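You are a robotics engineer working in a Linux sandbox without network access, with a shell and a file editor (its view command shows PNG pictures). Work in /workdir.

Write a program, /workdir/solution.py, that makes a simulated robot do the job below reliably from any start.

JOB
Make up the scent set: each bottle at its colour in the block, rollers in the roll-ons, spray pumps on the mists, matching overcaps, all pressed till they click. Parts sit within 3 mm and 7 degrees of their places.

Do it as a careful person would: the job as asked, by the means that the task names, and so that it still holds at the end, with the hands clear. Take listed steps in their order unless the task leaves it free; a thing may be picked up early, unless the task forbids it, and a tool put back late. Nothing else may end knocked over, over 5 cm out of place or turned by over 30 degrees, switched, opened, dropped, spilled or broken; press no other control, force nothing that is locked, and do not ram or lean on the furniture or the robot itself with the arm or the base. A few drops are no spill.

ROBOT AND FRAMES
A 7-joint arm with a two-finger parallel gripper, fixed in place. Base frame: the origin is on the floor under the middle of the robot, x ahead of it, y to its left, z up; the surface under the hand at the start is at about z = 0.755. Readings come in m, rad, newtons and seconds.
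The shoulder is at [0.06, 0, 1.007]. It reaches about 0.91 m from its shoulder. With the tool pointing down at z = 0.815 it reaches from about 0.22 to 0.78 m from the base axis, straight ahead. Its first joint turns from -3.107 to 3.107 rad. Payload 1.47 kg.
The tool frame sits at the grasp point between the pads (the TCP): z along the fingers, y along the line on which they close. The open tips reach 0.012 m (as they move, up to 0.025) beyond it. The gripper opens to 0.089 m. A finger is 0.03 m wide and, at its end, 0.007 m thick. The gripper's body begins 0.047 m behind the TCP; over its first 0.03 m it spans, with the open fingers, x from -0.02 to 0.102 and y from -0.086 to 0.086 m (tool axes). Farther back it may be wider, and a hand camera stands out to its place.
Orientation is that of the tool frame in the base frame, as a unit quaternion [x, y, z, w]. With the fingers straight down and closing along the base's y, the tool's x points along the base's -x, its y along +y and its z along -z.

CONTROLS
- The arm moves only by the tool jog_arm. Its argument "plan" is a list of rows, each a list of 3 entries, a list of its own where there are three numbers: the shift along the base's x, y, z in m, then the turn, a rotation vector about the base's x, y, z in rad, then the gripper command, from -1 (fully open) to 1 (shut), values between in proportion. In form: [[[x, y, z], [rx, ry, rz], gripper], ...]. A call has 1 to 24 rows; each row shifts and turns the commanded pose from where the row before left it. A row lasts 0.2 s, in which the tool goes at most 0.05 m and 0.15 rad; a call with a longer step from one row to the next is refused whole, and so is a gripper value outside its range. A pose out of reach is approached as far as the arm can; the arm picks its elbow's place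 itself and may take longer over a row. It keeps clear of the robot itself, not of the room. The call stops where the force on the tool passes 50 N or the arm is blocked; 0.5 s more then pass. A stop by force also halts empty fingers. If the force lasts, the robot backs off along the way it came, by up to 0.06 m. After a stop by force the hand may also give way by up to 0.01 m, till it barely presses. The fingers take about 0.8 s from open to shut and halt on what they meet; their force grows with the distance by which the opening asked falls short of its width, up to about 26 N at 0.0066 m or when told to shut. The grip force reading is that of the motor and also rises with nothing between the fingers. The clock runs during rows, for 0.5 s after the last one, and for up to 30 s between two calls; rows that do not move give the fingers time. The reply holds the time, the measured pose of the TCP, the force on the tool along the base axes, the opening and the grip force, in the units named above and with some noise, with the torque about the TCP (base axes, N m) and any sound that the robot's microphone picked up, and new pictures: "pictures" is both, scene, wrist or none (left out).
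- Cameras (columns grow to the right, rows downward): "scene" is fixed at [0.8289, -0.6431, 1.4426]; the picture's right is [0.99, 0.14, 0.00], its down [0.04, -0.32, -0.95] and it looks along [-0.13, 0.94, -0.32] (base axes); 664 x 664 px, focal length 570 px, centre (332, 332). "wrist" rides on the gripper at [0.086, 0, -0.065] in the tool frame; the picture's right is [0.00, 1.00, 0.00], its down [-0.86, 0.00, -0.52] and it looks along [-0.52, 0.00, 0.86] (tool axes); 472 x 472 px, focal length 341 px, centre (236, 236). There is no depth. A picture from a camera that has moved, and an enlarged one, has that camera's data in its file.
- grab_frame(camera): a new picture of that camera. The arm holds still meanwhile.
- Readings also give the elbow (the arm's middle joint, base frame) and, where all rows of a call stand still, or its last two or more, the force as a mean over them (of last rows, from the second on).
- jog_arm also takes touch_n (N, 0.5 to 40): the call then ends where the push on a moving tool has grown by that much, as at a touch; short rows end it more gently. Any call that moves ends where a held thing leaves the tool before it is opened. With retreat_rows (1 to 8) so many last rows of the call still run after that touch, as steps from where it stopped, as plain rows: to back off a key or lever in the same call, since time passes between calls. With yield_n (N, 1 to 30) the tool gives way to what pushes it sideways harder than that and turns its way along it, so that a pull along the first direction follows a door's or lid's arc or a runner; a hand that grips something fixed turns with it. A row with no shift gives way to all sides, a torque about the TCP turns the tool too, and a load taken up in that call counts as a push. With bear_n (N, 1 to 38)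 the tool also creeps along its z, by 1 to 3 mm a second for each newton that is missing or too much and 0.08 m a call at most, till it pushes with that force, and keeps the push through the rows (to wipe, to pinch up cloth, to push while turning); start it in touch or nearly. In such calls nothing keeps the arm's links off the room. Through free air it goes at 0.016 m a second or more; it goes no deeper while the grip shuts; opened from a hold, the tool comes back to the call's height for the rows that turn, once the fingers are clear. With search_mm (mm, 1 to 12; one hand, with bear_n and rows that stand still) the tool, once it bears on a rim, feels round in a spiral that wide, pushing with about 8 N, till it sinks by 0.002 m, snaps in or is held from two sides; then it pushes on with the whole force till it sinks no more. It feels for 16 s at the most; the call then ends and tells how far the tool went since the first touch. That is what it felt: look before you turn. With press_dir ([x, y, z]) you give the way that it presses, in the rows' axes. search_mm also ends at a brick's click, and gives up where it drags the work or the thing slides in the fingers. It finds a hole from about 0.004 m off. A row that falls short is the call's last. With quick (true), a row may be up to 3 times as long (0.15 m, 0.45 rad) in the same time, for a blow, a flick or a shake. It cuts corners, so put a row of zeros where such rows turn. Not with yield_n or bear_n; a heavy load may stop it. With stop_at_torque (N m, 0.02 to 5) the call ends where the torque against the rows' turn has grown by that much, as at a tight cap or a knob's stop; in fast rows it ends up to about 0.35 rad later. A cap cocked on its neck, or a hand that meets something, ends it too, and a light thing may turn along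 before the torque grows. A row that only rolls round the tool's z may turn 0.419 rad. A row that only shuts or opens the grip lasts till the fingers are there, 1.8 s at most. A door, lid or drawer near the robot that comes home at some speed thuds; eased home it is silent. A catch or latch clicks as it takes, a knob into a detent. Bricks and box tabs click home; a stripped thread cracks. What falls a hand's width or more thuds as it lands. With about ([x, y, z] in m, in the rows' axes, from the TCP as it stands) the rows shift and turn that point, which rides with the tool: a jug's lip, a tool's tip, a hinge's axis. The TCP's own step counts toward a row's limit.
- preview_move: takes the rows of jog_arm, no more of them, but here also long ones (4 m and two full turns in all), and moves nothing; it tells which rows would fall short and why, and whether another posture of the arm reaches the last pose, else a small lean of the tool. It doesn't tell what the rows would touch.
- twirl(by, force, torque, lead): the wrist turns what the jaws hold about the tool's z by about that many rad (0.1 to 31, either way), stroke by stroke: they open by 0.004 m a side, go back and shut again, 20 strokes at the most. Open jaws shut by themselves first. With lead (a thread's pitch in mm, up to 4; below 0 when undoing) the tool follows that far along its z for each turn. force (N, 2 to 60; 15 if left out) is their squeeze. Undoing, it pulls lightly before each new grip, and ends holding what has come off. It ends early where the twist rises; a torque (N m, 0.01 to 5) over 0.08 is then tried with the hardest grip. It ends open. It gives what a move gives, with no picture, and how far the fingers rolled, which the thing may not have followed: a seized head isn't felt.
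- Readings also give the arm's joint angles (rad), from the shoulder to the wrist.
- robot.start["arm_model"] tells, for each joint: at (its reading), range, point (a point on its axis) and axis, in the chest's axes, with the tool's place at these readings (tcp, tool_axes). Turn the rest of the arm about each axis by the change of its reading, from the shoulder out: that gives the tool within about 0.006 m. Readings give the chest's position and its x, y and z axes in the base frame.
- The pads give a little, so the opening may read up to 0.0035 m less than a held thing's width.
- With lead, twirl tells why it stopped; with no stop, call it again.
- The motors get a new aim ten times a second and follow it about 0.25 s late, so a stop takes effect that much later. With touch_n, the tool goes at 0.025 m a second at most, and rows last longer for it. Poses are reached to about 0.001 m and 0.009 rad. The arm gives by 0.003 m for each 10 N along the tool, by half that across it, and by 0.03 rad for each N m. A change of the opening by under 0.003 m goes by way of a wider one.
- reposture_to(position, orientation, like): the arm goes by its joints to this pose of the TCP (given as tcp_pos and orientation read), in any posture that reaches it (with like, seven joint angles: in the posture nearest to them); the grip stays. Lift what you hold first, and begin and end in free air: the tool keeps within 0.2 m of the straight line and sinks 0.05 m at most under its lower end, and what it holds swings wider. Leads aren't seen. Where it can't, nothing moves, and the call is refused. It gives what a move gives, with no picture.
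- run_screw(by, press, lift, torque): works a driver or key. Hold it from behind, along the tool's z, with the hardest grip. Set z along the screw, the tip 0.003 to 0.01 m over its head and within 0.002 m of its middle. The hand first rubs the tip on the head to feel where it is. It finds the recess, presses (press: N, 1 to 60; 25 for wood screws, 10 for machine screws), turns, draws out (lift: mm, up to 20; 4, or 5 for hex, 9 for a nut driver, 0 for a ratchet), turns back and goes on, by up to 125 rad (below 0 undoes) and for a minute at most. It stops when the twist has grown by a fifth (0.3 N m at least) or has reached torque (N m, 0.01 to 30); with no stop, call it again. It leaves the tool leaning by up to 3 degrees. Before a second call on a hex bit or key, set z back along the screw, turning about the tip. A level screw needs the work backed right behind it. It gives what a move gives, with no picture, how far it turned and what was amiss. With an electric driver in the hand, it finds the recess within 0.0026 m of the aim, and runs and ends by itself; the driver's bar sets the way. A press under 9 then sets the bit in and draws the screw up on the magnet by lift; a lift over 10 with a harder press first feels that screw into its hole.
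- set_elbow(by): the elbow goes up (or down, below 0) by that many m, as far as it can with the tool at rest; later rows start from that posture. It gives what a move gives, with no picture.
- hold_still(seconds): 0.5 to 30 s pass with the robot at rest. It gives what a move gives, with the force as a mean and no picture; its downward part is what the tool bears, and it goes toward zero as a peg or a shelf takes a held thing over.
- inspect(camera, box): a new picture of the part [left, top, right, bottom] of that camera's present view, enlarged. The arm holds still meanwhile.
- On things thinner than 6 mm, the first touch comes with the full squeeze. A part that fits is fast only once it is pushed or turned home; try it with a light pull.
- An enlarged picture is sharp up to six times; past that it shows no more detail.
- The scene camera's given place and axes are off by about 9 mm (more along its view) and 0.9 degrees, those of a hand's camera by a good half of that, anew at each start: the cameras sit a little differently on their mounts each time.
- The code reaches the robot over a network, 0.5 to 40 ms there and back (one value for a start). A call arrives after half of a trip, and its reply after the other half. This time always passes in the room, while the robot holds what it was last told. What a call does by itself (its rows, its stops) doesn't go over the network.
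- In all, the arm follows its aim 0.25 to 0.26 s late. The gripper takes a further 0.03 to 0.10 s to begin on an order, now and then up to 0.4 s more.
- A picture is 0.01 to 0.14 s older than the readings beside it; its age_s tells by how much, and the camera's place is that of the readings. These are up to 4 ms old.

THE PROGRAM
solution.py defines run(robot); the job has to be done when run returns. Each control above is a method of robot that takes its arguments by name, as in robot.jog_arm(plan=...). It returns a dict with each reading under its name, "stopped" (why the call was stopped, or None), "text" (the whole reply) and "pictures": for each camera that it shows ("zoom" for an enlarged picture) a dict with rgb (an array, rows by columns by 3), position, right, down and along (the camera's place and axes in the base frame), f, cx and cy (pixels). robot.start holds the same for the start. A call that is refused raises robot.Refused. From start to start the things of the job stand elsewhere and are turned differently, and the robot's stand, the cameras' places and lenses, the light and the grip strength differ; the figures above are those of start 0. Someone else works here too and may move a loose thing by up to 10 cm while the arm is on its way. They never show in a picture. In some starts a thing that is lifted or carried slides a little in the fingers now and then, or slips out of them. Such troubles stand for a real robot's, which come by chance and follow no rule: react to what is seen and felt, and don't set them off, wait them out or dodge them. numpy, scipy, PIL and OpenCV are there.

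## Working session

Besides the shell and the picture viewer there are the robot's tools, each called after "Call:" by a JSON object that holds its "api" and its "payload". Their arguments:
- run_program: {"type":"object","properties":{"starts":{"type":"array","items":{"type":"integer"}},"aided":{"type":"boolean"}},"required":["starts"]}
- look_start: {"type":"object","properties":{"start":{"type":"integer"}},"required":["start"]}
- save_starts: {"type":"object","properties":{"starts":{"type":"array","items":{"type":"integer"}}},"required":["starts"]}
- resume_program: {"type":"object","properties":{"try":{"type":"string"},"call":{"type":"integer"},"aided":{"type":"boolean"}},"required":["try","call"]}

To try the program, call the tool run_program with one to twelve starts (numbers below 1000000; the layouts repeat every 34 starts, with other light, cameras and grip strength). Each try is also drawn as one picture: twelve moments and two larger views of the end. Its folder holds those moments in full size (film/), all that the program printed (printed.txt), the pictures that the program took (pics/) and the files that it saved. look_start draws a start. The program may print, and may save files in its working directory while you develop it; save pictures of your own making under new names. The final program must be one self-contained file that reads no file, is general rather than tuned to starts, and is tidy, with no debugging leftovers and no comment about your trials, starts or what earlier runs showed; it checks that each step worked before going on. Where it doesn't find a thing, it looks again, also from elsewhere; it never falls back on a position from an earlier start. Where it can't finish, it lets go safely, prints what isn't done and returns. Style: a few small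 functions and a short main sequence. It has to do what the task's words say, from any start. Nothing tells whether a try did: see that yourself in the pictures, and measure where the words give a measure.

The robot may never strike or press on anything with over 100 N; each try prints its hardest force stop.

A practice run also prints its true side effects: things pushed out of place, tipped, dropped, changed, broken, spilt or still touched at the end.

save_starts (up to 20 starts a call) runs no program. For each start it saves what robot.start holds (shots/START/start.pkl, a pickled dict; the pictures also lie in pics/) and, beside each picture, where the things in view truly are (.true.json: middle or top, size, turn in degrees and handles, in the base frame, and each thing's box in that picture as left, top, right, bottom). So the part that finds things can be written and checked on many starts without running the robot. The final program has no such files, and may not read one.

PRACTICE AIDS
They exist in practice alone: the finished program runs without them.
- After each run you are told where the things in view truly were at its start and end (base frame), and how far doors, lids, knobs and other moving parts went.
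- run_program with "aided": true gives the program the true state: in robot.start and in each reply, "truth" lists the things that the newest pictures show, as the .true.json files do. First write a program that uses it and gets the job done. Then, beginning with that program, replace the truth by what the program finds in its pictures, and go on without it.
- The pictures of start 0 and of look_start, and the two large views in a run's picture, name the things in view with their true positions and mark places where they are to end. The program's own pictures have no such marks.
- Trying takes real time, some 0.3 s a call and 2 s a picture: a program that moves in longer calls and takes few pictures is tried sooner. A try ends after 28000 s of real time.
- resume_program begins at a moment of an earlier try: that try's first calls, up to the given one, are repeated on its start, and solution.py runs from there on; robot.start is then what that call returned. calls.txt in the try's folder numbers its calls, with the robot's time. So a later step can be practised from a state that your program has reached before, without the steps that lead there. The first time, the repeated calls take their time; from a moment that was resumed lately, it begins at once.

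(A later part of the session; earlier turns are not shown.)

Call:
{"api": "run_program", "payload": {"starts": [306,307,309,312,315,316,320,322,327,334,340,356], "aided": true}}

```text
start 306: the program ran to its end; ended at 882 s after 688 calls; force stops 0; side effects: none; picture: runs/020_start306/film.png
truly, at the start (base frame, m): walnut scent block middle [0.376, 0.459, 0.768], turned -39.0 degrees; pink scent bottle middle [0.132, 0.656, 0.794], turned 108.0 degrees; blue scent bottle middle [0.222, 0.436, 0.785], turned 60.0 degrees; yellow scent bottle middle [0.235, 0.706, 0.794], turned 112.0 degrees; purple scent bottle middle [0.182, 0.488, 0.785], turned 106.0 degrees; roller ball plug middle [0.346, 0.331, 0.767], turned -105.0 degrees; spray pump middle [0.528, 0.11, 0.764], turned 17.0 degrees; roller ball plug middle [0.717, 0.279, 0.762], turned 3.0 degrees; spray pump middle [0.622, 0.082, 0.765], turned -69.0 degrees; roller ball plug middle [0.509, 0.454, 0.767], turned -120.0 degrees; pink overcap middle [0.629, 0.196, 0.78], turned 63.0 degrees; blue overcap middle [0.554, 0.316, 0.782], turned -130.0 degrees; yellow overcap middle [0.679, 0.164, 0.78], turned -44.0 degrees; purple overcap middle [0.624, 0.321, 0.773], turned 73.0 degrees; green overcap middle [0.573, 0.243, 0.78], turned -49.0 degrees; small funnel middle [0.449, 0.598, 0.78], turned -45.0 degrees
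truly, at the end (base frame, m): walnut scent block middle [0.376, 0.459, 0.768], turned -39.0 degrees; pink scent bottle middle [0.307, 0.533, 0.794], turned 70.0 degrees; blue scent bottle middle [0.346, 0.501, 0.794], turned 104.0 degrees; yellow scent bottle middle [0.384, 0.468, 0.794], turned 98.0 degrees; purple scent bottle middle [0.423, 0.437, 0.794], turned 138.0 degrees; green scent bottle middle [0.462, 0.405, 0.794], turned -40.0 degrees; pink overcap middle [0.307, 0.533, 0.829], turned 152.0 degrees; blue overcap middle [0.346, 0.501, 0.831], turned -71.0 degrees; yellow overcap middle [0.384, 0.468, 0.829], turned 47.0 degrees; purple overcap middle [0.423, 0.437, 0.831], turned 29.0 degrees; green overcap middle [0.462, 0.405, 0.829], turned -79.0 degrees; small funnel middle [0.449, 0.598, 0.78], turned -45.0 degrees; kitchen scale tare button middle [0.59, 0.441, 0.774], slid to -0.0 (shut 0.0, open 0.002); scent bottle board middle [0.192, 0.67, 0.762], turned -40.0 degrees; empty spare bottle middle [0.328, 0.711, 0.79], turned -5.0 degrees; closure board middle [0.584, 0.21, 0.782], turned -44.0 degrees
truly, parts that move: kitchen scale tare button slides from 0 (shut) to 2 (open) mm: -0 at the start, -0 to -0 on the way, -0 at the end; dropper teat slides from 0 (shut) to 2 (open) mm: -0 at the start, -0 to -0 on the way, -0 at the end
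Setback: the fingers met something on the way.

start 307: the program ran to its end; ended at 977 s after 823 calls; force stops 0; side effects: none; picture: runs/020_start307/film.png
truly, at the start (base frame, m): walnut scent block middle [0.279, 0.512, 0.768], turned -55.0 degrees; pink scent bottle middle [0.054, 0.698, 0.794], turned -165.0 degrees; blue scent bottle middle [0.189, 0.462, 0.785], turned -12.0 degrees; yellow scent bottle middle [0.135, 0.637, 0.794], turned 80.0 degrees; purple scent bottle middle [0.013, 0.648, 0.794], turned -110.0 degrees; green scent bottle middle [0.016, 0.802, 0.785], turned -10.0 degrees; roller ball plug middle [0.663, 0.167, 0.767], turned -42.0 degrees; spray pump middle [0.467, 0.176, 0.773], turned -138.0 degrees; roller ball plug middle [0.289, 0.325, 0.767], turned 123.0 degrees; spray pump middle [0.504, 0.165, 0.8], turned -49.0 degrees; roller ball plug middle [0.272, 0.374, 0.767], turned 161.0 degrees; pink overcap middle [0.485, 0.247, 0.78], turned 3.0 degrees; blue overcap middle [0.413, 0.387, 0.782], turned 129.0 degrees; yellow overcap middle [0.553, 0.206, 0.78], turned -49.0 degrees; purple overcap middle [0.455, 0.32, 0.782], turned -49.0 degrees; green overcap middle [0.543, 0.358, 0.771], turned 169.0 degrees
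truly, at the end (base frame, m): walnut scent block middle [0.279, 0.513, 0.768], turned -55.0 degrees; pink scent bottle middle [0.232, 0.602, 0.794], turned -179.0 degrees; blue scent bottle middle [0.26, 0.561, 0.794], turned 3.0 degrees; yellow scent bottle middle [0.289, 0.52, 0.794], turned 51.0 degrees; purple scent bottle middle [0.317, 0.479, 0.794], turned -110.0 degrees; green scent bottle middle [0.346, 0.438, 0.794], turned 5.0 degrees; pink overcap middle [0.232, 0.602, 0.829], turned 63.0 degrees; blue overcap middle [0.26, 0.561, 0.831], turned 159.0 degrees; yellow overcap middle [0.289, 0.52, 0.829], turned 11.0 degrees; purple overcap middle [0.317, 0.479, 0.831], turned -34.0 degrees; green overcap middle [0.346, 0.438, 0.829], turned -116.0 degrees; small funnel middle [0.343, 0.633, 0.78], turned -45.0 degrees; scent bottle board middle [0.078, 0.672, 0.762], turned -45.0 degrees; empty spare bottle middle [0.221, 0.746, 0.79], turned -5.0 degrees; kitchen scale tare button middle [0.483, 0.477, 0.774], slid to -0.0 (shut 0.0, open 0.002); empty spare bottle middle [0.28, 0.746, 0.79], turned 115.0 degrees
truly, parts that move: kitchen scale tare button slides from 0 (shut) to 2 (open) mm: -0 at the start, -0 to -0 on the way, -0 at the end
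Setback: the roller is no longer where it was.

start 309: the program ran to its end; ended at 1346 s after 1168 calls; force stops 0; side effects: none; picture: runs/020_start309/film.png
truly, at the start (base frame, m): walnut scent block middle [0.282, 0.403, 0.768], turned -40.0 degrees; pink scent bottle middle [0.078, 0.724, 0.785], turned 24.0 degrees; blue scent bottle middle [0.111, 0.475, 0.794], turned -172.0 degrees; yellow scent bottle middle [0.153, 0.652, 0.785], turned 138.0 degrees; purple scent bottle middle [0.044, 0.497, 0.794], turned 75.0 degrees; green scent bottle middle [0.039, 0.589, 0.794], turned -50.0 degrees; roller ball plug middle [0.331, 0.195, 0.767], turned -144.0 degrees; spray pump middle [0.437, 0.127, 0.765], turned 3.0 degrees; roller ball plug middle [0.604, 0.048, 0.767], turned 176.0 degrees; spray pump middle [0.471, 0.057, 0.764], turned 56.0 degrees; roller ball plug middle [0.462, 0.198, 0.776], turned -91.0 degrees; pink overcap middle [0.56, 0.281, 0.771], turned -27.0 degrees; blue overcap middle [0.466, 0.346, 0.767], turned 136.0 degrees; yellow overcap middle [0.574, 0.15, 0.78], turned -45.0 degrees; purple overcap middle [0.509, 0.332, 0.773], turned 67.0 degrees; green overcap middle [0.484, 0.265, 0.78], turned -138.0 degrees
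truly, at the end (base frame, m): walnut scent block middle [0.282, 0.403, 0.768], turned -40.0 degrees; pink scent bottle middle [0.214, 0.477, 0.794], turned 51.0 degrees; blue scent bottle middle [0.252, 0.445, 0.794], turned 159.0 degrees; yellow scent bottle middle [0.29, 0.412, 0.794], turned -176.0 degrees; purple scent bottle middle [0.329, 0.38, 0.794], turned 93.0 degrees; green scent bottle middle [0.367, 0.348, 0.794], turned -93.0 degrees; roller ball plug middle [0.189, 0.512, 0.762], turned 89.0 degrees; pink overcap middle [0.214, 0.477, 0.829], turned 17.0 degrees; blue overcap middle [0.252, 0.445, 0.831], turned -88.0 degrees; yellow overcap middle [0.574, 0.15, 0.78], turned -45.0 degrees; purple overcap middle [0.329, 0.38, 0.831], turned 132.0 degrees; green overcap middle [0.367, 0.348, 0.829], turned -62.0 degrees; small funnel middle [0.343, 0.562, 0.78], turned -45.0 degrees; kitchen scale tare button middle [0.483, 0.406, 0.774], slid to -0.0 (shut 0.0, open 0.002); scent bottle board middle [0.058, 0.567, 0.762], turned -39.0 degrees; closure board middle [0.481, 0.198, 0.782], turned -45.0 degrees
truly, parts that move: kitchen scale tare button slides from 0 (shut) to 2 (open) mm: -0 at the start, -0 to -0 on the way, -0 at the end
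Setback: the roller did not go home.
Setback: the roller is no longer where it was.
Setback: the fingers met something on the way.
Setback: the fingers met something on the way.
Setback: the fingers met something on the way.
Setback: the fingers met something on the way.
Setback: the fingers met something on the way.
Setback: the fingers met something on the way.
Setback: the overcap did not go in.
Not done: the roller at the yellow place.
Not done: the overcap at the yellow place.

start 312: the program ran to its end; ended at 1092 s after 875 calls; force stops 0; side effects: none; picture: runs/020_start312/film.png
truly, at the start (base frame, m): walnut scent block middle [0.424, 0.448, 0.768], turned -40.0 degrees; pink scent bottle middle [0.261, 0.747, 0.767], turned -45.0 degrees; blue scent bottle middle [0.27, 0.444, 0.785], turned 170.0 degrees; yellow scent bottle middle [0.284, 0.619, 0.794], turned -45.0 degrees; purple scent bottle middle [0.122, 0.586, 0.767], turned 133.0 degrees; green scent bottle middle [0.111, 0.687, 0.767], turned -136.0 degrees; roller ball plug middle [0.537, 0.223, 0.767], turned -18.0 degrees; spray pump middle [0.605, 0.14, 0.764], turned -43.0 degrees; roller ball plug middle [0.496, 0.511, 0.767], turned -143.0 degrees; spray pump middle [0.638, 0.106, 0.764], turned -5.0 degrees; roller ball plug middle [0.445, 0.287, 0.767], turned 176.0 degrees; pink overcap middle [0.716, 0.221, 0.78], turned -45.0 degrees; blue overcap middle [0.674, 0.359, 0.773], turned -167.0 degrees; yellow overcap middle [0.826, 0.172, 0.767], turned -94.0 degrees; purple overcap middle [0.645, 0.291, 0.782], turned -45.0 degrees; green overcap middle [0.749, 0.264, 0.771], turned 141.0 degrees
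truly, at the end (base frame, m): walnut scent block middle [0.424, 0.448, 0.768], turned -40.0 degrees; pink scent bottle middle [0.355, 0.522, 0.794], turned -106.0 degrees; blue scent bottle middle [0.393, 0.49, 0.794], turned -147.0 degrees; yellow scent bottle middle [0.432, 0.458, 0.794], turned -76.0 degrees; purple scent bottle middle [0.47, 0.426, 0.794], turned 29.0 degrees; green scent bottle middle [0.508, 0.393, 0.794], turned -115.0 degrees; pink overcap middle [0.355, 0.522, 0.829], turned 46.0 degrees; blue overcap middle [0.393, 0.49, 0.831], turned -77.0 degrees; yellow overcap middle [0.432, 0.458, 0.829], turned 17.0 degrees; purple overcap middle [0.47, 0.426, 0.831], turned -30.0 degrees; green overcap middle [0.508, 0.393, 0.829], turned 106.0 degrees; small funnel middle [0.52, 0.598, 0.78], turned -45.0 degrees; scent bottle board middle [0.237, 0.622, 0.762], turned -45.0 degrees; kitchen scale tare button middle [0.66, 0.441, 0.774], slid to -0.0 (shut 0.0, open 0.002); closure board middle [0.658, 0.233, 0.782], turned -45.0 degrees; empty spare bottle middle [0.399, 0.711, 0.79], turned -5.0 degrees
truly, parts that move: kitchen scale tare button slides from 0 (shut) to 2 (open) mm: -0 at the start, -0 to -0 on the way, -0 at the end
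Setback: the part slipped out of the fingers.

start 315: the program ran to its end; ended at 860 s after 696 calls; force stops 0; side effects: none; picture: runs/020_start315/film.png
truly, at the start (base frame, m): walnut scent block middle [0.44, 0.397, 0.768], turned -46.0 degrees; pink scent bottle middle [0.263, 0.64, 0.794], turned -46.0 degrees; blue scent bottle middle [0.363, 0.336, 0.785], turned -174.0 degrees; yellow scent bottle middle [0.312, 0.59, 0.794], turned -46.0 degrees; purple scent bottle middle [0.205, 0.463, 0.785], turned 7.0 degrees; green scent bottle middle [0.124, 0.567, 0.785], turned 8.0 degrees; roller ball plug middle [0.589, 0.356, 0.767], turned 98.0 degrees; spray pump middle [0.67, 0.105, 0.8], turned -45.0 degrees; roller ball plug middle [0.469, 0.23, 0.767], turned -114.0 degrees; spray pump middle [0.624, 0.033, 0.764], turned -51.0 degrees; roller ball plug middle [0.787, 0.038, 0.767], turned -167.0 degrees; pink overcap middle [0.716, 0.15, 0.78], turned -45.0 degrees; blue overcap middle [0.575, 0.306, 0.767], turned 46.0 degrees; yellow overcap middle [0.759, 0.132, 0.78], turned 103.0 degrees; purple overcap middle [0.688, 0.292, 0.773], turned 10.0 degrees; green overcap middle [0.68, 0.186, 0.78], turned -45.0 degrees
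truly, at the end (base frame, m): walnut scent block middle [0.44, 0.397, 0.768], turned -46.0 degrees; pink scent bottle middle [0.38, 0.477, 0.794], turned -61.0 degrees; blue scent bottle middle [0.414, 0.441, 0.794], turned -113.0 degrees; yellow scent bottle middle [0.45, 0.405, 0.794], turned -62.0 degrees; purple scent bottle middle [0.484, 0.369, 0.794], turned 21.0 degrees; green scent bottle middle [0.518, 0.333, 0.794], turned 8.0 degrees; pink overcap middle [0.38, 0.477, 0.829], turned 75.0 degrees; blue overcap middle [0.414, 0.441, 0.831], turned -148.0 degrees; yellow overcap middle [0.45, 0.405, 0.829], turned -167.0 degrees; purple overcap middle [0.484, 0.369, 0.831], turned -50.0 degrees; green overcap middle [0.518, 0.333, 0.829], turned -75.0 degrees; small funnel middle [0.52, 0.527, 0.78], turned -45.0 degrees; scent bottle board middle [0.264, 0.593, 0.762], turned -46.0 degrees; kitchen scale tare button middle [0.66, 0.371, 0.774], slid to -0.0 (shut 0.0, open 0.002); empty spare bottle middle [0.398, 0.64, 0.79], turned -5.0 degrees; empty spare bottle middle [0.457, 0.64, 0.79], turned 115.0 degrees
truly, parts that move: kitchen scale tare button slides from 0 (shut) to 2 (open) mm: -0 at the start, -0 to -0 on the way, -0 at the end

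start 316: the program ran to its end; ended at 1133 s after 920 calls; force stops 0; side effects: none; picture: runs/020_start316/film.png
truly, at the start (base frame, m): walnut scent block middle [0.326, 0.416, 0.768], turned -24.0 degrees; pink scent bottle middle [0.111, 0.623, 0.794], turned -89.0 degrees; blue scent bottle middle [0.145, 0.418, 0.785], turned 100.0 degrees; yellow scent bottle middle [0.214, 0.567, 0.794], turned -23.0 degrees; purple scent bottle middle [0.101, 0.493, 0.785], turned 122.0 degrees; green scent bottle middle [0.003, 0.672, 0.785], turned 155.0 degrees; roller ball plug middle [0.502, 0.321, 0.767], turned 40.0 degrees; spray pump middle [0.521, 0.057, 0.764], turned -159.0 degrees; roller ball plug middle [0.388, 0.217, 0.767], turned -125.0 degrees; spray pump middle [0.582, 0.05, 0.773], turned 77.0 degrees; roller ball plug middle [0.686, 0.169, 0.767], turned 57.0 degrees; pink overcap middle [0.616, 0.279, 0.771], turned 27.0 degrees; blue overcap middle [0.504, 0.222, 0.782], turned 155.0 degrees; yellow overcap middle [0.656, 0.077, 0.78], turned 111.0 degrees; purple overcap middle [0.583, 0.25, 0.767], turned -40.0 degrees; green overcap middle [0.578, 0.174, 0.78], turned -40.0 degrees
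truly, at the end (base frame, m): walnut scent block middle [0.326, 0.416, 0.768], turned -24.0 degrees; pink scent bottle middle [0.24, 0.469, 0.794], turned -104.0 degrees; blue scent bottle middle [0.285, 0.448, 0.794], turned 25.0 degrees; yellow scent bottle middle [0.331, 0.428, 0.794], turned -40.0 degrees; purple scent bottle middle [0.377, 0.407, 0.794], turned 32.0 degrees; green scent bottle middle [0.421, 0.386, 0.794], turned 111.0 degrees; pink overcap middle [0.24, 0.469, 0.829], turned 73.0 degrees; blue overcap middle [0.285, 0.448, 0.831], turned 155.0 degrees; yellow overcap middle [0.331, 0.428, 0.829], turned 111.0 degrees; purple overcap middle [0.377, 0.407, 0.831], turned 28.0 degrees; green overcap middle [0.421, 0.386, 0.829], turned -40.0 degrees; small funnel middle [0.414, 0.562, 0.78], turned -45.0 degrees; kitchen scale tare button middle [0.554, 0.406, 0.774], slid to -0.0 (shut 0.0, open 0.002); scent bottle board middle [0.148, 0.601, 0.762], turned -45.0 degrees; closure board middle [0.558, 0.15, 0.782], turned -40.0 degrees; empty spare bottle middle [0.292, 0.675, 0.79], turned -5.0 degrees
truly, parts that move: kitchen scale tare button slides from 0 (shut) to 2 (open) mm: -0 at the start, -0 to -0 on the way, -0 at the end
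Setback: the roller is no longer where it was.

start 320: the program ran to its end; ended at 967 s after 810 calls; force stops 0; side effects: none; picture: runs/020_start320/film.png
truly, at the start (base frame, m): walnut scent block middle [0.367, 0.434, 0.768], turned 99.0 degrees; pink scent bottle middle [0.172, 0.671, 0.794], turned 19.0 degrees; blue scent bottle middle [0.188, 0.492, 0.785], turned -64.0 degrees; yellow scent bottle middle [0.22, 0.638, 0.794], turned 85.0 degrees; purple scent bottle middle [0.101, 0.581, 0.785], turned 10.0 degrees; green scent bottle middle [0.059, 0.672, 0.785], turned 143.0 degrees; roller ball plug middle [0.558, 0.223, 0.776], turned -9.0 degrees; spray pump middle [0.542, 0.112, 0.764], turned 173.0 degrees; roller ball plug middle [0.445, 0.23, 0.767], turned -107.0 degrees; spray pump middle [0.616, 0.086, 0.764], turned 80.0 degrees; roller ball plug middle [0.72, 0.102, 0.767], turned -112.0 degrees; pink overcap middle [0.645, 0.221, 0.78], turned -45.0 degrees; blue overcap middle [0.561, 0.388, 0.773], turned 88.0 degrees; yellow overcap middle [0.68, 0.186, 0.78], turned -45.0 degrees; purple overcap middle [0.607, 0.346, 0.767], turned 135.0 degrees; green overcap middle [0.609, 0.256, 0.78], turned -45.0 degrees
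truly, at the end (base frame, m): walnut scent block middle [0.367, 0.434, 0.768], turned 99.0 degrees; pink scent bottle middle [0.371, 0.333, 0.794], turned -11.0 degrees; blue scent bottle middle [0.364, 0.383, 0.794], turned -84.0 degrees; yellow scent bottle middle [0.356, 0.432, 0.794], turned 85.0 degrees; purple scent bottle middle [0.348, 0.482, 0.794], turned -7.0 degrees; green scent bottle middle [0.339, 0.531, 0.794], turned 128.0 degrees; pink overcap middle [0.371, 0.333, 0.829], turned 30.0 degrees; blue overcap middle [0.364, 0.383, 0.831], turned 119.0 degrees; yellow overcap middle [0.356, 0.432, 0.829], turned 0.0 degrees; purple overcap middle [0.348, 0.482, 0.831], turned 29.0 degrees; green overcap middle [0.339, 0.531, 0.829], turned 0.0 degrees; small funnel middle [0.449, 0.598, 0.78], turned -45.0 degrees; kitchen scale tare button middle [0.59, 0.441, 0.774], slid to -0.0 (shut 0.0, open 0.002); scent bottle board middle [0.206, 0.627, 0.762], turned -45.0 degrees; empty spare bottle middle [0.328, 0.711, 0.79], turned -5.0 degrees; empty spare bottle middle [0.386, 0.711, 0.79], turned 115.0 degrees
truly, parts that move: kitchen scale tare button slides from 0 (shut) to 2 (open) mm: -0 at the start, -0 to -0 on the way, -0 at the end
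Setback: the yellow bottle is no longer in the block.

start 322: the program ran to its end; ended at 1253 s after 1002 calls; force stops 0; side effects: none; picture: runs/020_start322/film.png
truly, at the start (base frame, m): walnut scent block middle [0.394, 0.346, 0.768], turned -55.0 degrees; pink scent bottle middle [0.244, 0.598, 0.767], turned -37.0 degrees; blue scent bottle middle [0.184, 0.368, 0.767], turned 166.0 degrees; yellow scent bottle middle [0.288, 0.545, 0.78], turned 115.0 degrees; purple scent bottle middle [0.181, 0.483, 0.794], turned -141.0 degrees; green scent bottle middle [0.072, 0.613, 0.785], turned 106.0 degrees; roller ball plug middle [0.573, -0.022, 0.767], turned -119.0 degrees; spray pump middle [0.616, 0.036, 0.773], turned 175.0 degrees; roller ball plug middle [0.73, -0.007, 0.767], turned 123.0 degrees; spray pump middle [0.587, -0.071, 0.764], turned -11.0 degrees; roller ball plug middle [0.322, 0.219, 0.767], turned 117.0 degrees; pink overcap middle [0.645, 0.079, 0.78], turned -45.0 degrees; blue overcap middle [0.55, 0.194, 0.782], turned -8.0 degrees; yellow overcap middle [0.702, 0.094, 0.771], turned 168.0 degrees; purple overcap middle [0.595, 0.168, 0.782], turned 180.0 degrees; green overcap middle [0.609, 0.115, 0.78], turned -45.0 degrees
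truly, at the end (base frame, m): walnut scent block middle [0.394, 0.346, 0.768], turned -55.0 degrees; pink scent bottle middle [0.348, 0.436, 0.794], turned 76.0 degrees; blue scent bottle middle [0.376, 0.394, 0.794], turned 88.0 degrees; yellow scent bottle middle [0.404, 0.353, 0.794], turned 35.0 degrees; purple scent bottle middle [0.432, 0.313, 0.794], turned -171.0 degrees; green scent bottle middle [0.461, 0.272, 0.794], turned 106.0 degrees; pink overcap middle [0.348, 0.436, 0.829], turned 30.0 degrees; blue overcap middle [0.376, 0.394, 0.831], turned 56.0 degrees; yellow overcap middle [0.404, 0.353, 0.829], turned -117.0 degrees; purple overcap middle [0.432, 0.313, 0.831], turned -120.0 degrees; green overcap middle [0.461, 0.272, 0.829], turned -90.0 degrees; small funnel middle [0.449, 0.456, 0.78], turned -45.0 degrees; scent bottle board middle [0.179, 0.521, 0.762], turned -45.0 degrees; empty spare bottle middle [0.328, 0.569, 0.79], turned -5.0 degrees; kitchen scale tare button middle [0.59, 0.3, 0.774], slid to -0.0 (shut 0.0, open 0.002); empty spare bottle middle [0.387, 0.569, 0.79], turned 115.0 degrees
truly, parts that move: kitchen scale tare button slides from 0 (shut) to 2 (open) mm: -0 at the start, -0 to -0 on the way, -0 at the end
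Setback: the part slipped out of the fingers.
Setback: the part slipped out of the fingers.

start 327: the program ran to its end; ended at 276 s after 264 calls; force stops 0; side effects: none; picture: runs/020_start327/film.png
truly, at the start (base frame, m): walnut scent block middle [0.471, 0.417, 0.768], turned -46.0 degrees; pink scent bottle middle [0.309, 0.697, 0.767], turned -39.0 degrees; blue scent bottle middle [0.252, 0.507, 0.794], turned 180.0 degrees; yellow scent bottle middle [0.283, 0.593, 0.794], turned -90.0 degrees; purple scent bottle middle [0.131, 0.528, 0.785], turned -137.0 degrees; green scent bottle middle [0.145, 0.688, 0.785], turned -90.0 degrees; roller ball plug middle [0.493, 0.224, 0.767], turned 121.0 degrees; spray pump middle [0.648, 0.044, 0.764], turned -105.0 degrees; roller ball plug middle [0.81, 0.011, 0.767], turned 7.0 degrees; spray pump middle [0.727, 0.064, 0.773], turned 111.0 degrees; roller ball plug middle [0.44, 0.247, 0.767], turned -124.0 degrees; pink overcap middle [0.782, 0.171, 0.767], turned 129.0 degrees; blue overcap middle [0.625, 0.318, 0.773], turned -95.0 degrees; yellow overcap middle [0.751, 0.115, 0.78], turned -45.0 degrees; purple overcap middle [0.691, 0.277, 0.773], turned 155.0 degrees; green overcap middle [0.714, 0.194, 0.78], turned -79.0 degrees
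truly, at the end (base frame, m): walnut scent block middle [0.471, 0.417, 0.768], turned -46.0 degrees; pink scent bottle middle [0.309, 0.697, 0.767], turned -39.0 degrees; blue scent bottle middle [0.252, 0.507, 0.794], turned 180.0 degrees; yellow scent bottle middle [0.283, 0.593, 0.794], turned -90.0 degrees; purple scent bottle middle [0.131, 0.528, 0.785], turned -137.0 degrees; green scent bottle middle [0.145, 0.688, 0.785], turned -90.0 degrees; roller ball plug middle [0.493, 0.224, 0.767], turned 121.0 degrees; spray pump middle [0.648, 0.044, 0.764], turned -105.0 degrees; roller ball plug middle [0.81, 0.011, 0.767], turned 7.0 degrees; spray pump middle [0.727, 0.064, 0.773], turned 111.0 degrees; pink overcap middle [0.782, 0.171, 0.767], turned 129.0 degrees; blue overcap middle [0.625, 0.318, 0.773], turned -95.0 degrees; yellow overcap middle [0.751, 0.115, 0.78], turned -45.0 degrees; purple overcap middle [0.691, 0.277, 0.773], turned 155.0 degrees; green overcap middle [0.714, 0.194, 0.78], turned -79.0 degrees; closure board middle [0.658, 0.163, 0.782], turned -45.0 degrees
Traceback (most recent call last):
  File "/workdir/dev/wrap.py", line 97, in run
    try: sol.run(Proxy(robot))
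         ~~~~~~~^^^^^^^^^^^^^^
  File "/workdir/dev/sol.py", line 1422, in run
    do_one(bench, bench.next_jobs())
    ~~~~~~^^^^^^^^^^^^^^^^^^^^^^^^^^
  File "/workdir/dev/wrap.py", line 90, in do_one
    todo.remove('flip'); p=next(p for p in b.loose if p.shape is MIST_CAP and abs(p.axis[2])<.3); p.axis=-p.axis; log('INJECT flip',p.colour)
                           ~~~~^^^^^^^^^^^^^^^^^^^^^^^^^^^^^^^^^^^^^^^^^^^^^^^^^^^^^^^^^^^^^^^^^
StopIteration

start 334: the program ran to its end; ended at 930 s after 722 calls; force stops 0; side effects: none; picture: runs/020_start334/film.png
truly, at the start (base frame, m): walnut scent block middle [0.344, 0.493, 0.768], turned -47.0 degrees; pink scent bottle middle [0.132, 0.685, 0.794], turned -48.0 degrees; blue scent bottle middle [0.137, 0.482, 0.785], turned 147.0 degrees; yellow scent bottle middle [0.135, 0.629, 0.794], turned 61.0 degrees; purple scent bottle middle [0.045, 0.542, 0.785], turned 100.0 degrees; green scent bottle middle [0.009, 0.717, 0.785], turned -1.0 degrees; roller ball plug middle [0.566, 0.318, 0.767], turned -69.0 degrees; spray pump middle [0.503, 0.114, 0.765], turned -5.0 degrees; roller ball plug middle [0.293, 0.413, 0.767], turned -88.0 degrees; spray pump middle [0.575, 0.118, 0.773], turned -67.0 degrees; roller ball plug middle [0.203, 0.444, 0.767], turned 26.0 degrees; pink overcap middle [0.602, 0.255, 0.767], turned 146.0 degrees; blue overcap middle [0.48, 0.395, 0.773], turned 30.0 degrees; yellow overcap middle [0.601, 0.163, 0.78], turned -154.0 degrees; purple overcap middle [0.532, 0.36, 0.773], turned 122.0 degrees; green overcap middle [0.548, 0.221, 0.78], turned -142.0 degrees
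truly, at the end (base frame, m): walnut scent block middle [0.344, 0.493, 0.768], turned -47.0 degrees; pink scent bottle middle [0.284, 0.575, 0.794], turned -70.0 degrees; blue scent bottle middle [0.319, 0.538, 0.794], turned 178.0 degrees; yellow scent bottle middle [0.353, 0.502, 0.794], turned 45.0 degrees; purple scent bottle middle [0.386, 0.466, 0.794], turned 115.0 degrees; green scent bottle middle [0.421, 0.429, 0.794], turned -53.0 degrees; pink overcap middle [0.284, 0.575, 0.829], turned 140.0 degrees; blue overcap middle [0.319, 0.538, 0.831], turned 44.0 degrees; yellow overcap middle [0.353, 0.502, 0.829], turned -78.0 degrees; purple overcap middle [0.386, 0.466, 0.831], turned -162.0 degrees; green overcap middle [0.421, 0.429, 0.829], turned -82.0 degrees; small funnel middle [0.378, 0.598, 0.78], turned -45.0 degrees; kitchen scale tare button middle [0.519, 0.441, 0.774], slid to -0.0 (shut 0.0, open 0.002); scent bottle board middle [0.131, 0.637, 0.762], turned -48.0 degrees; empty spare bottle middle [0.257, 0.711, 0.79], turned -5.0 degrees; empty spare bottle middle [0.315, 0.711, 0.79], turned 115.0 degrees
truly, parts that move: kitchen scale tare button slides from 0 (shut) to 2 (open) mm: -0 at the start, -0 to -0 on the way, -0 at the end
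Setback: the roller did not go in.

start 340: the program ran to its end; ended at 263 s after 246 calls; force stops 0; side effects: none; picture: runs/020_start340/film.png
truly, at the start (base frame, m): walnut scent block middle [0.376, 0.459, 0.768], turned -39.0 degrees; pink scent bottle middle [0.132, 0.656, 0.794], turned 108.0 degrees; blue scent bottle middle [0.222, 0.436, 0.785], turned 60.0 degrees; yellow scent bottle middle [0.235, 0.706, 0.794], turned 112.0 degrees; purple scent bottle middle [0.182, 0.488, 0.785], turned 106.0 degrees; green scent bottle middle [0.024, 0.643, 0.785], turned -49.0 degrees; roller ball plug middle [0.346, 0.331, 0.767], turned -105.0 degrees; spray pump middle [0.528, 0.11, 0.764], turned 17.0 degrees; roller ball plug middle [0.717, 0.279, 0.762], turned 3.0 degrees; spray pump middle [0.622, 0.082, 0.765], turned -69.0 degrees; roller ball plug middle [0.509, 0.454, 0.767], turned -120.0 degrees; pink overcap middle [0.629, 0.196, 0.78], turned 63.0 degrees; blue overcap middle [0.554, 0.316, 0.782], turned -130.0 degrees; yellow overcap middle [0.679, 0.164, 0.78], turned -44.0 degrees; purple overcap middle [0.624, 0.321, 0.773], turned 73.0 degrees; green overcap middle [0.573, 0.243, 0.78], turned -49.0 degrees
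truly, at the end (base frame, m): walnut scent block middle [0.376, 0.459, 0.768], turned -39.0 degrees; pink scent bottle middle [0.132, 0.656, 0.794], turned 108.0 degrees; blue scent bottle middle [0.222, 0.436, 0.785], turned 60.0 degrees; yellow scent bottle middle [0.235, 0.706, 0.794], turned 112.0 degrees; purple scent bottle middle [0.182, 0.488, 0.785], turned 106.0 degrees; green scent bottle middle [0.024, 0.643, 0.785], turned -49.0 degrees; roller ball plug middle [0.346, 0.331, 0.767], turned -105.0 degrees; spray pump middle [0.528, 0.11, 0.764], turned 17.0 degrees; roller ball plug middle [0.717, 0.279, 0.762], turned 3.0 degrees; spray pump middle [0.622, 0.082, 0.765], turned -69.0 degrees; roller ball plug middle [0.509, 0.454, 0.767], turned -120.0 degrees; pink overcap middle [0.629, 0.196, 0.78], turned 63.0 degrees; blue overcap middle [0.554, 0.316, 0.782], turned -130.0 degrees; yellow overcap middle [0.679, 0.164, 0.78], turned -44.0 degrees; purple overcap middle [0.624, 0.321, 0.773], turned 73.0 degrees; green overcap middle [0.573, 0.243, 0.78], turned -49.0 degrees
truly, parts that move: kitchen scale tare button slides from 0 (shut) to 2 (open) mm: -0 at the start, -0 to -0 on the way, -0 at the end; dropper teat slides from 0 (shut) to 2 (open) mm: -0 at the start, -0 to -0 on the way, -0 at the end
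Traceback (most recent call last):
  File "/workdir/dev/wrap.py", line 97, in run
    try: sol.run(Proxy(robot))
         ~~~~~~~^^^^^^^^^^^^^^
  File "/workdir/dev/sol.py", line 1420, in run
    bench.survey()
    ~~~~~~~~~~~~^^
  File "/workdir/dev/wrap.py", line 41, in g
    t=time.process_time(); r=f(*a,**k)
                             ~^^^^^^^^
  File "/workdir/dev/sol.py", line 1064, in survey
    self.search(views, colour)
    ~~~~~~~~~~~^^^^^^^^^^^^^^^
  File "/workdir/dev/sol.py", line 1054, in search
    self.find(spots[:10 if colour else 18], colour)
    ~~~~~~~~~^^^^^^^^^^^^^^^^^^^^^^^^^^^^^^^^^^^^^^
  File "/workdir/dev/sol.py", line 1040, in find
    part = self.inspect(spot, colour)
  File "/workdir/dev/wrap.py", line 43, in g
    after(r,time.process_time()-t,*a); return r
    ~~~~~^^^^^^^^^^^^^^^^^^^^^^^^^^^^
  File "/workdir/dev/wrap.py", line 47, in ins
    log('fit' if b.wants(p,.6 if sides==3 else .55) else 'rej',spot*1e3,'->',desc(p),sides,near(p.middle))
                                                                                           ~~~~^^^^^^^^^^
  File "/workdir/dev/wrap.py", line 36, in near
    return f"~{o['name']} d{d} tilt {o['tilt']}" if np.linalg.norm(d)<40 else '~none'
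                                     ~^^^^^^^^
KeyError: 'tilt'

start 356: the program ran to its end; ended at 1021 s after 779 calls; force stops 0; side effects: none; picture: runs/020_start356/film.png
truly, at the start (base frame, m): walnut scent block middle [0.394, 0.346, 0.768], turned -55.0 degrees; pink scent bottle middle [0.244, 0.598, 0.767], turned -37.0 degrees; blue scent bottle middle [0.184, 0.368, 0.767], turned 166.0 degrees; yellow scent bottle middle [0.288, 0.545, 0.78], turned 115.0 degrees; purple scent bottle middle [0.181, 0.483, 0.794], turned -141.0 degrees; green scent bottle middle [0.072, 0.613, 0.785], turned 106.0 degrees; roller ball plug middle [0.573, -0.022, 0.767], turned -119.0 degrees; spray pump middle [0.616, 0.036, 0.773], turned 175.0 degrees; roller ball plug middle [0.73, -0.007, 0.767], turned 123.0 degrees; spray pump middle [0.587, -0.071, 0.764], turned -11.0 degrees; roller ball plug middle [0.322, 0.219, 0.767], turned 117.0 degrees; pink overcap middle [0.645, 0.079, 0.78], turned -45.0 degrees; blue overcap middle [0.55, 0.194, 0.782], turned -8.0 degrees; yellow overcap middle [0.702, 0.094, 0.771], turned 168.0 degrees; purple overcap middle [0.595, 0.168, 0.782], turned 180.0 degrees; green overcap middle [0.609, 0.115, 0.78], turned -45.0 degrees
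truly, at the end (base frame, m): walnut scent block middle [0.394, 0.347, 0.768], turned -55.0 degrees; pink scent bottle middle [0.347, 0.436, 0.794], turned 75.0 degrees; blue scent bottle middle [0.376, 0.395, 0.794], turned 179.0 degrees; yellow scent bottle middle [0.404, 0.353, 0.794], turned 40.0 degrees; purple scent bottle middle [0.433, 0.313, 0.794], turned -171.0 degrees; green scent bottle middle [0.461, 0.272, 0.794], turned 103.0 degrees; pink overcap middle [0.347, 0.436, 0.829], turned 30.0 degrees; blue overcap middle [0.376, 0.395, 0.831], turned 9.0 degrees; yellow overcap middle [0.404, 0.353, 0.829], turned -117.0 degrees; purple overcap middle [0.433, 0.313, 0.831], turned -165.0 degrees; green overcap middle [0.461, 0.272, 0.829], turned 30.0 degrees; small funnel middle [0.449, 0.456, 0.78], turned -45.0 degrees; scent bottle board middle [0.179, 0.521, 0.762], turned -45.0 degrees; empty spare bottle middle [0.328, 0.569, 0.79], turned -5.0 degrees; kitchen scale tare button middle [0.59, 0.3, 0.774], slid to -0.0 (shut 0.0, open 0.002); empty spare bottle middle [0.387, 0.569, 0.79], turned 115.0 degrees
truly, parts that move: kitchen scale tare button slides from 0 (shut) to 2 (open) mm: -0 at the start, -0 to -0 on the way, -0 at the end
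```

```bash
cd /workdir && cat solution.py && wc -l dev/sol.py && python3 dev/lg.py 020_start309 | head -150
```

```text
import sys; sys.path.insert(0,'/workdir/dev')
from wrap import run
1428 dev/sol.py
402 GRASP roller [462.8 197.8 776. ] ax 0 sc 0.80 cost 1.07 direct w 14 tilt 0 roll 0 a 0 [-6. 0. 21.5] t 0.3
413 INJECT roller
416 {t3} | 1: T | F [0.6 1. 0.7] z 857.5
417 {t8} | 1: T | F [-0.1 -0.8 0.1] z 857.1
418 {t8} | 1: T | F [-0.1 0.4 0.4] z 857.0
419 {b18, 'search_mm': 4} | | F [0.2 0.8 7.9] z 856.8
420 {b18} | | F [0.1 0.1 14.5] z 853.2
421 {b30} | | F [-0.4 1.3 31. ] z 848.1
421 INSERT roller True off [2.7 8.1 -1.5] False
425 SETBACK the roller did not go home
429 inplace1 0.59 bottle yellow [290.4 412. 794.1] ax 0 sc 0.00 ~yellow bottle d[0.4 0. 0.1] tilt 0
429 GRASP roller [216.5 484.8 826.8] ax 1 sc 0.60 cost 1.44 direct w 14 tilt 1 roll 0 a -0 [1. 0. 24.5] t 0.3
432 inplace1 0.26 roller [216.5 484.8 826.8] ax 1 sc 0.60 ~pink bottle d[2.5 7.8 32.8] tilt 0
442 SETBACK the roller is no longer where it was
568 fit [184. 510. 768.1] -> roller [188.6 511.5 762.4] ax 89 sc 0.65 3 ~roller d[-0.4 -0.5 0.4] tilt 90
568 SURVEY cpu 6 table 755.1 10 loose; missing []
572 inplace1 0.53 bottle green [366.9 347.7 794.1] ax 0 sc 0.00 ~green bottle d[-0.1 0.7 0.1] tilt 0
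619 GRASP roller [188.6 511.5 762.4] ax 89 sc 0.65 cost 5.05 direct SIDEw 14 tilt 59 roll 0 a -30 [-12. 0. 25.5] t 1.0
626 {t3} | 1: T | F [-0.2 0.4 0.7] z 787.7
639 fit [188.6 511.5 762.4] -> roller [188.6 511.5 762.3] ax 90 sc 0.64 3 ~roller d[-0.4 -0.5 0.3] tilt 90
639 SETBACK met something on the way
643 inplace1 0.59 bottle yellow [290.6 412.2 794.1] ax 0 sc 0.00 ~yellow bottle d[0.6 0.2 0.1] tilt 0
643 GRASP roller [188.6 511.5 762.3] ax 90 sc 0.64 cost 6.18 RESTAGE SIDEw 14 tilt 21 roll -15 a -105 [12. 0. 23.5] t 1.0
646 inplace1 0.52 roller [188.6 511.5 762.3] ax 90 sc 0.64 ~roller d[-0.4 -0.5 0.3] tilt 90
651 {t3} | 1: T | F [0.6 0.4 -0.1] z 788.8
664 fit [188.6 511.5 762.3] -> roller [188.7 511.6 762.6] ax 90 sc 0.63 3 ~roller d[-0.3 -0.4 0.6] tilt 90
664 SETBACK met something on the way
668 inplace1 0.59 bottle yellow [290.6 412.1 794.1] ax 0 sc 0.00 ~yellow bottle d[0.6 0.1 0.1] tilt 0
668 GRASP roller [188.7 511.6 762.6] ax 90 sc 0.63 cost 7.62 direct SIDEw 14 tilt 45 roll -0 a -45 [-11. 0. 24.5] t 1.1
674 {t3} | 1: T | F [-0.3 -0.4 0.2] z 789.4
687 fit [188.7 511.6 762.6] -> roller [188.8 511.4 762.1] ax 91 sc 0.65 3 ~roller d[-0.2 -0.6 0.1] tilt 90
687 SETBACK met something on the way
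795 SURVEY cpu 6 table 755.1 8 loose; missing []
799 inplace1 0.59 bottle yellow [290.4 412.2 794.1] ax 0 sc 0.00 ~yellow bottle d[0.4 0.2 0.1] tilt 0
799 GRASP roller [188.8 511.4 762.1] ax 91 sc 0.65 cost 7.97 RESTAGE SIDEw 14 tilt 21 roll -15 a -105 [14. -0. 23.5] t 1.2
802 inplace1 0.55 roller [188.8 511.4 762.1] ax 91 sc 0.65 ~roller d[-0.2 -0.6 0.1] tilt 90
807 {t3} | 1: T | F [-0.2 0.6 -0.7] z 788.9
820 fit [188.8 511.4 762.1] -> roller [188.8 511.3 762.4] ax 91 sc 0.62 3 ~roller d[-0.2 -0.7 0.4] tilt 90
820 SETBACK met something on the way
824 GRASP roller [188.8 511.3 762.4] ax 91 sc 0.62 cost 8.77 RESTAGE w 14 tilt 15 roll 15 a -90 [15. 0. 24.5] t 1.1
827 inplace1 0.57 roller [188.8 511.3 762.4] ax 91 sc 0.62 ~roller d[-0.2 -0.7 0.4] tilt 90
830 {t3} | 2: T | F [-0.6 0.1 -0.6] z 789.4
843 fit [188.8 511.3 762.4] -> roller [188.7 511.4 762.4] ax 90 sc 0.64 3 ~roller d[-0.3 -0.6 0.4] tilt 90
843 SETBACK met something on the way
847 GRASP roller [188.7 511.4 762.4] ax 90 sc 0.64 cost 8.77 direct SIDEw 14 tilt 37 roll -0 a 52 [10. 0. 25.5] t 1.1
854 {t3} | 1: T | F [-1.1 0.9 -0.2] z 790.8
867 fit [188.7 511.4 762.4] -> roller [189. 511.5 762.3] ax 90 sc 0.63 3 ~roller d[-0. -0.5 0.3] tilt 90
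867 SETBACK met something on the way
975 SURVEY cpu 5 table 755.1 8 loose; missing []
1029 GRASP overca green [484.6 265.1 780.4] ax 0 sc 0.70 cost 0.03 direct w 25 tilt 0 roll 0 a 0 [1. -0. 10.5] t 0.6
1040 INJECT cap
1043 {t3} | 1: T | F [1.2 0.4 0.9] z 867.6
1044 {t8} | 1: T | F [1.2 0. 0.8] z 867.6
1045 {t8} | 1: T | F [0.3 -0.7 0.5] z 867.6
1046 {b18, 'search_mm': 4} | | F [0.2 -0.2 8.3] z 867.4
1046 INSERT overcap False off [1.1 0.4 26.6] False
1046 SETBACK the overcap did not go in
1051 {t3} | 6: T | F [-0.8 -0.5 0.5] z 783.5
1064 fit [603.4 47. 771.9] -> overca green [594. 47. 771.5] ax 0 sc 0.74 3 ~green overcap d[-0. 0. 0.5] tilt 0
1064 LAID DOWN
```

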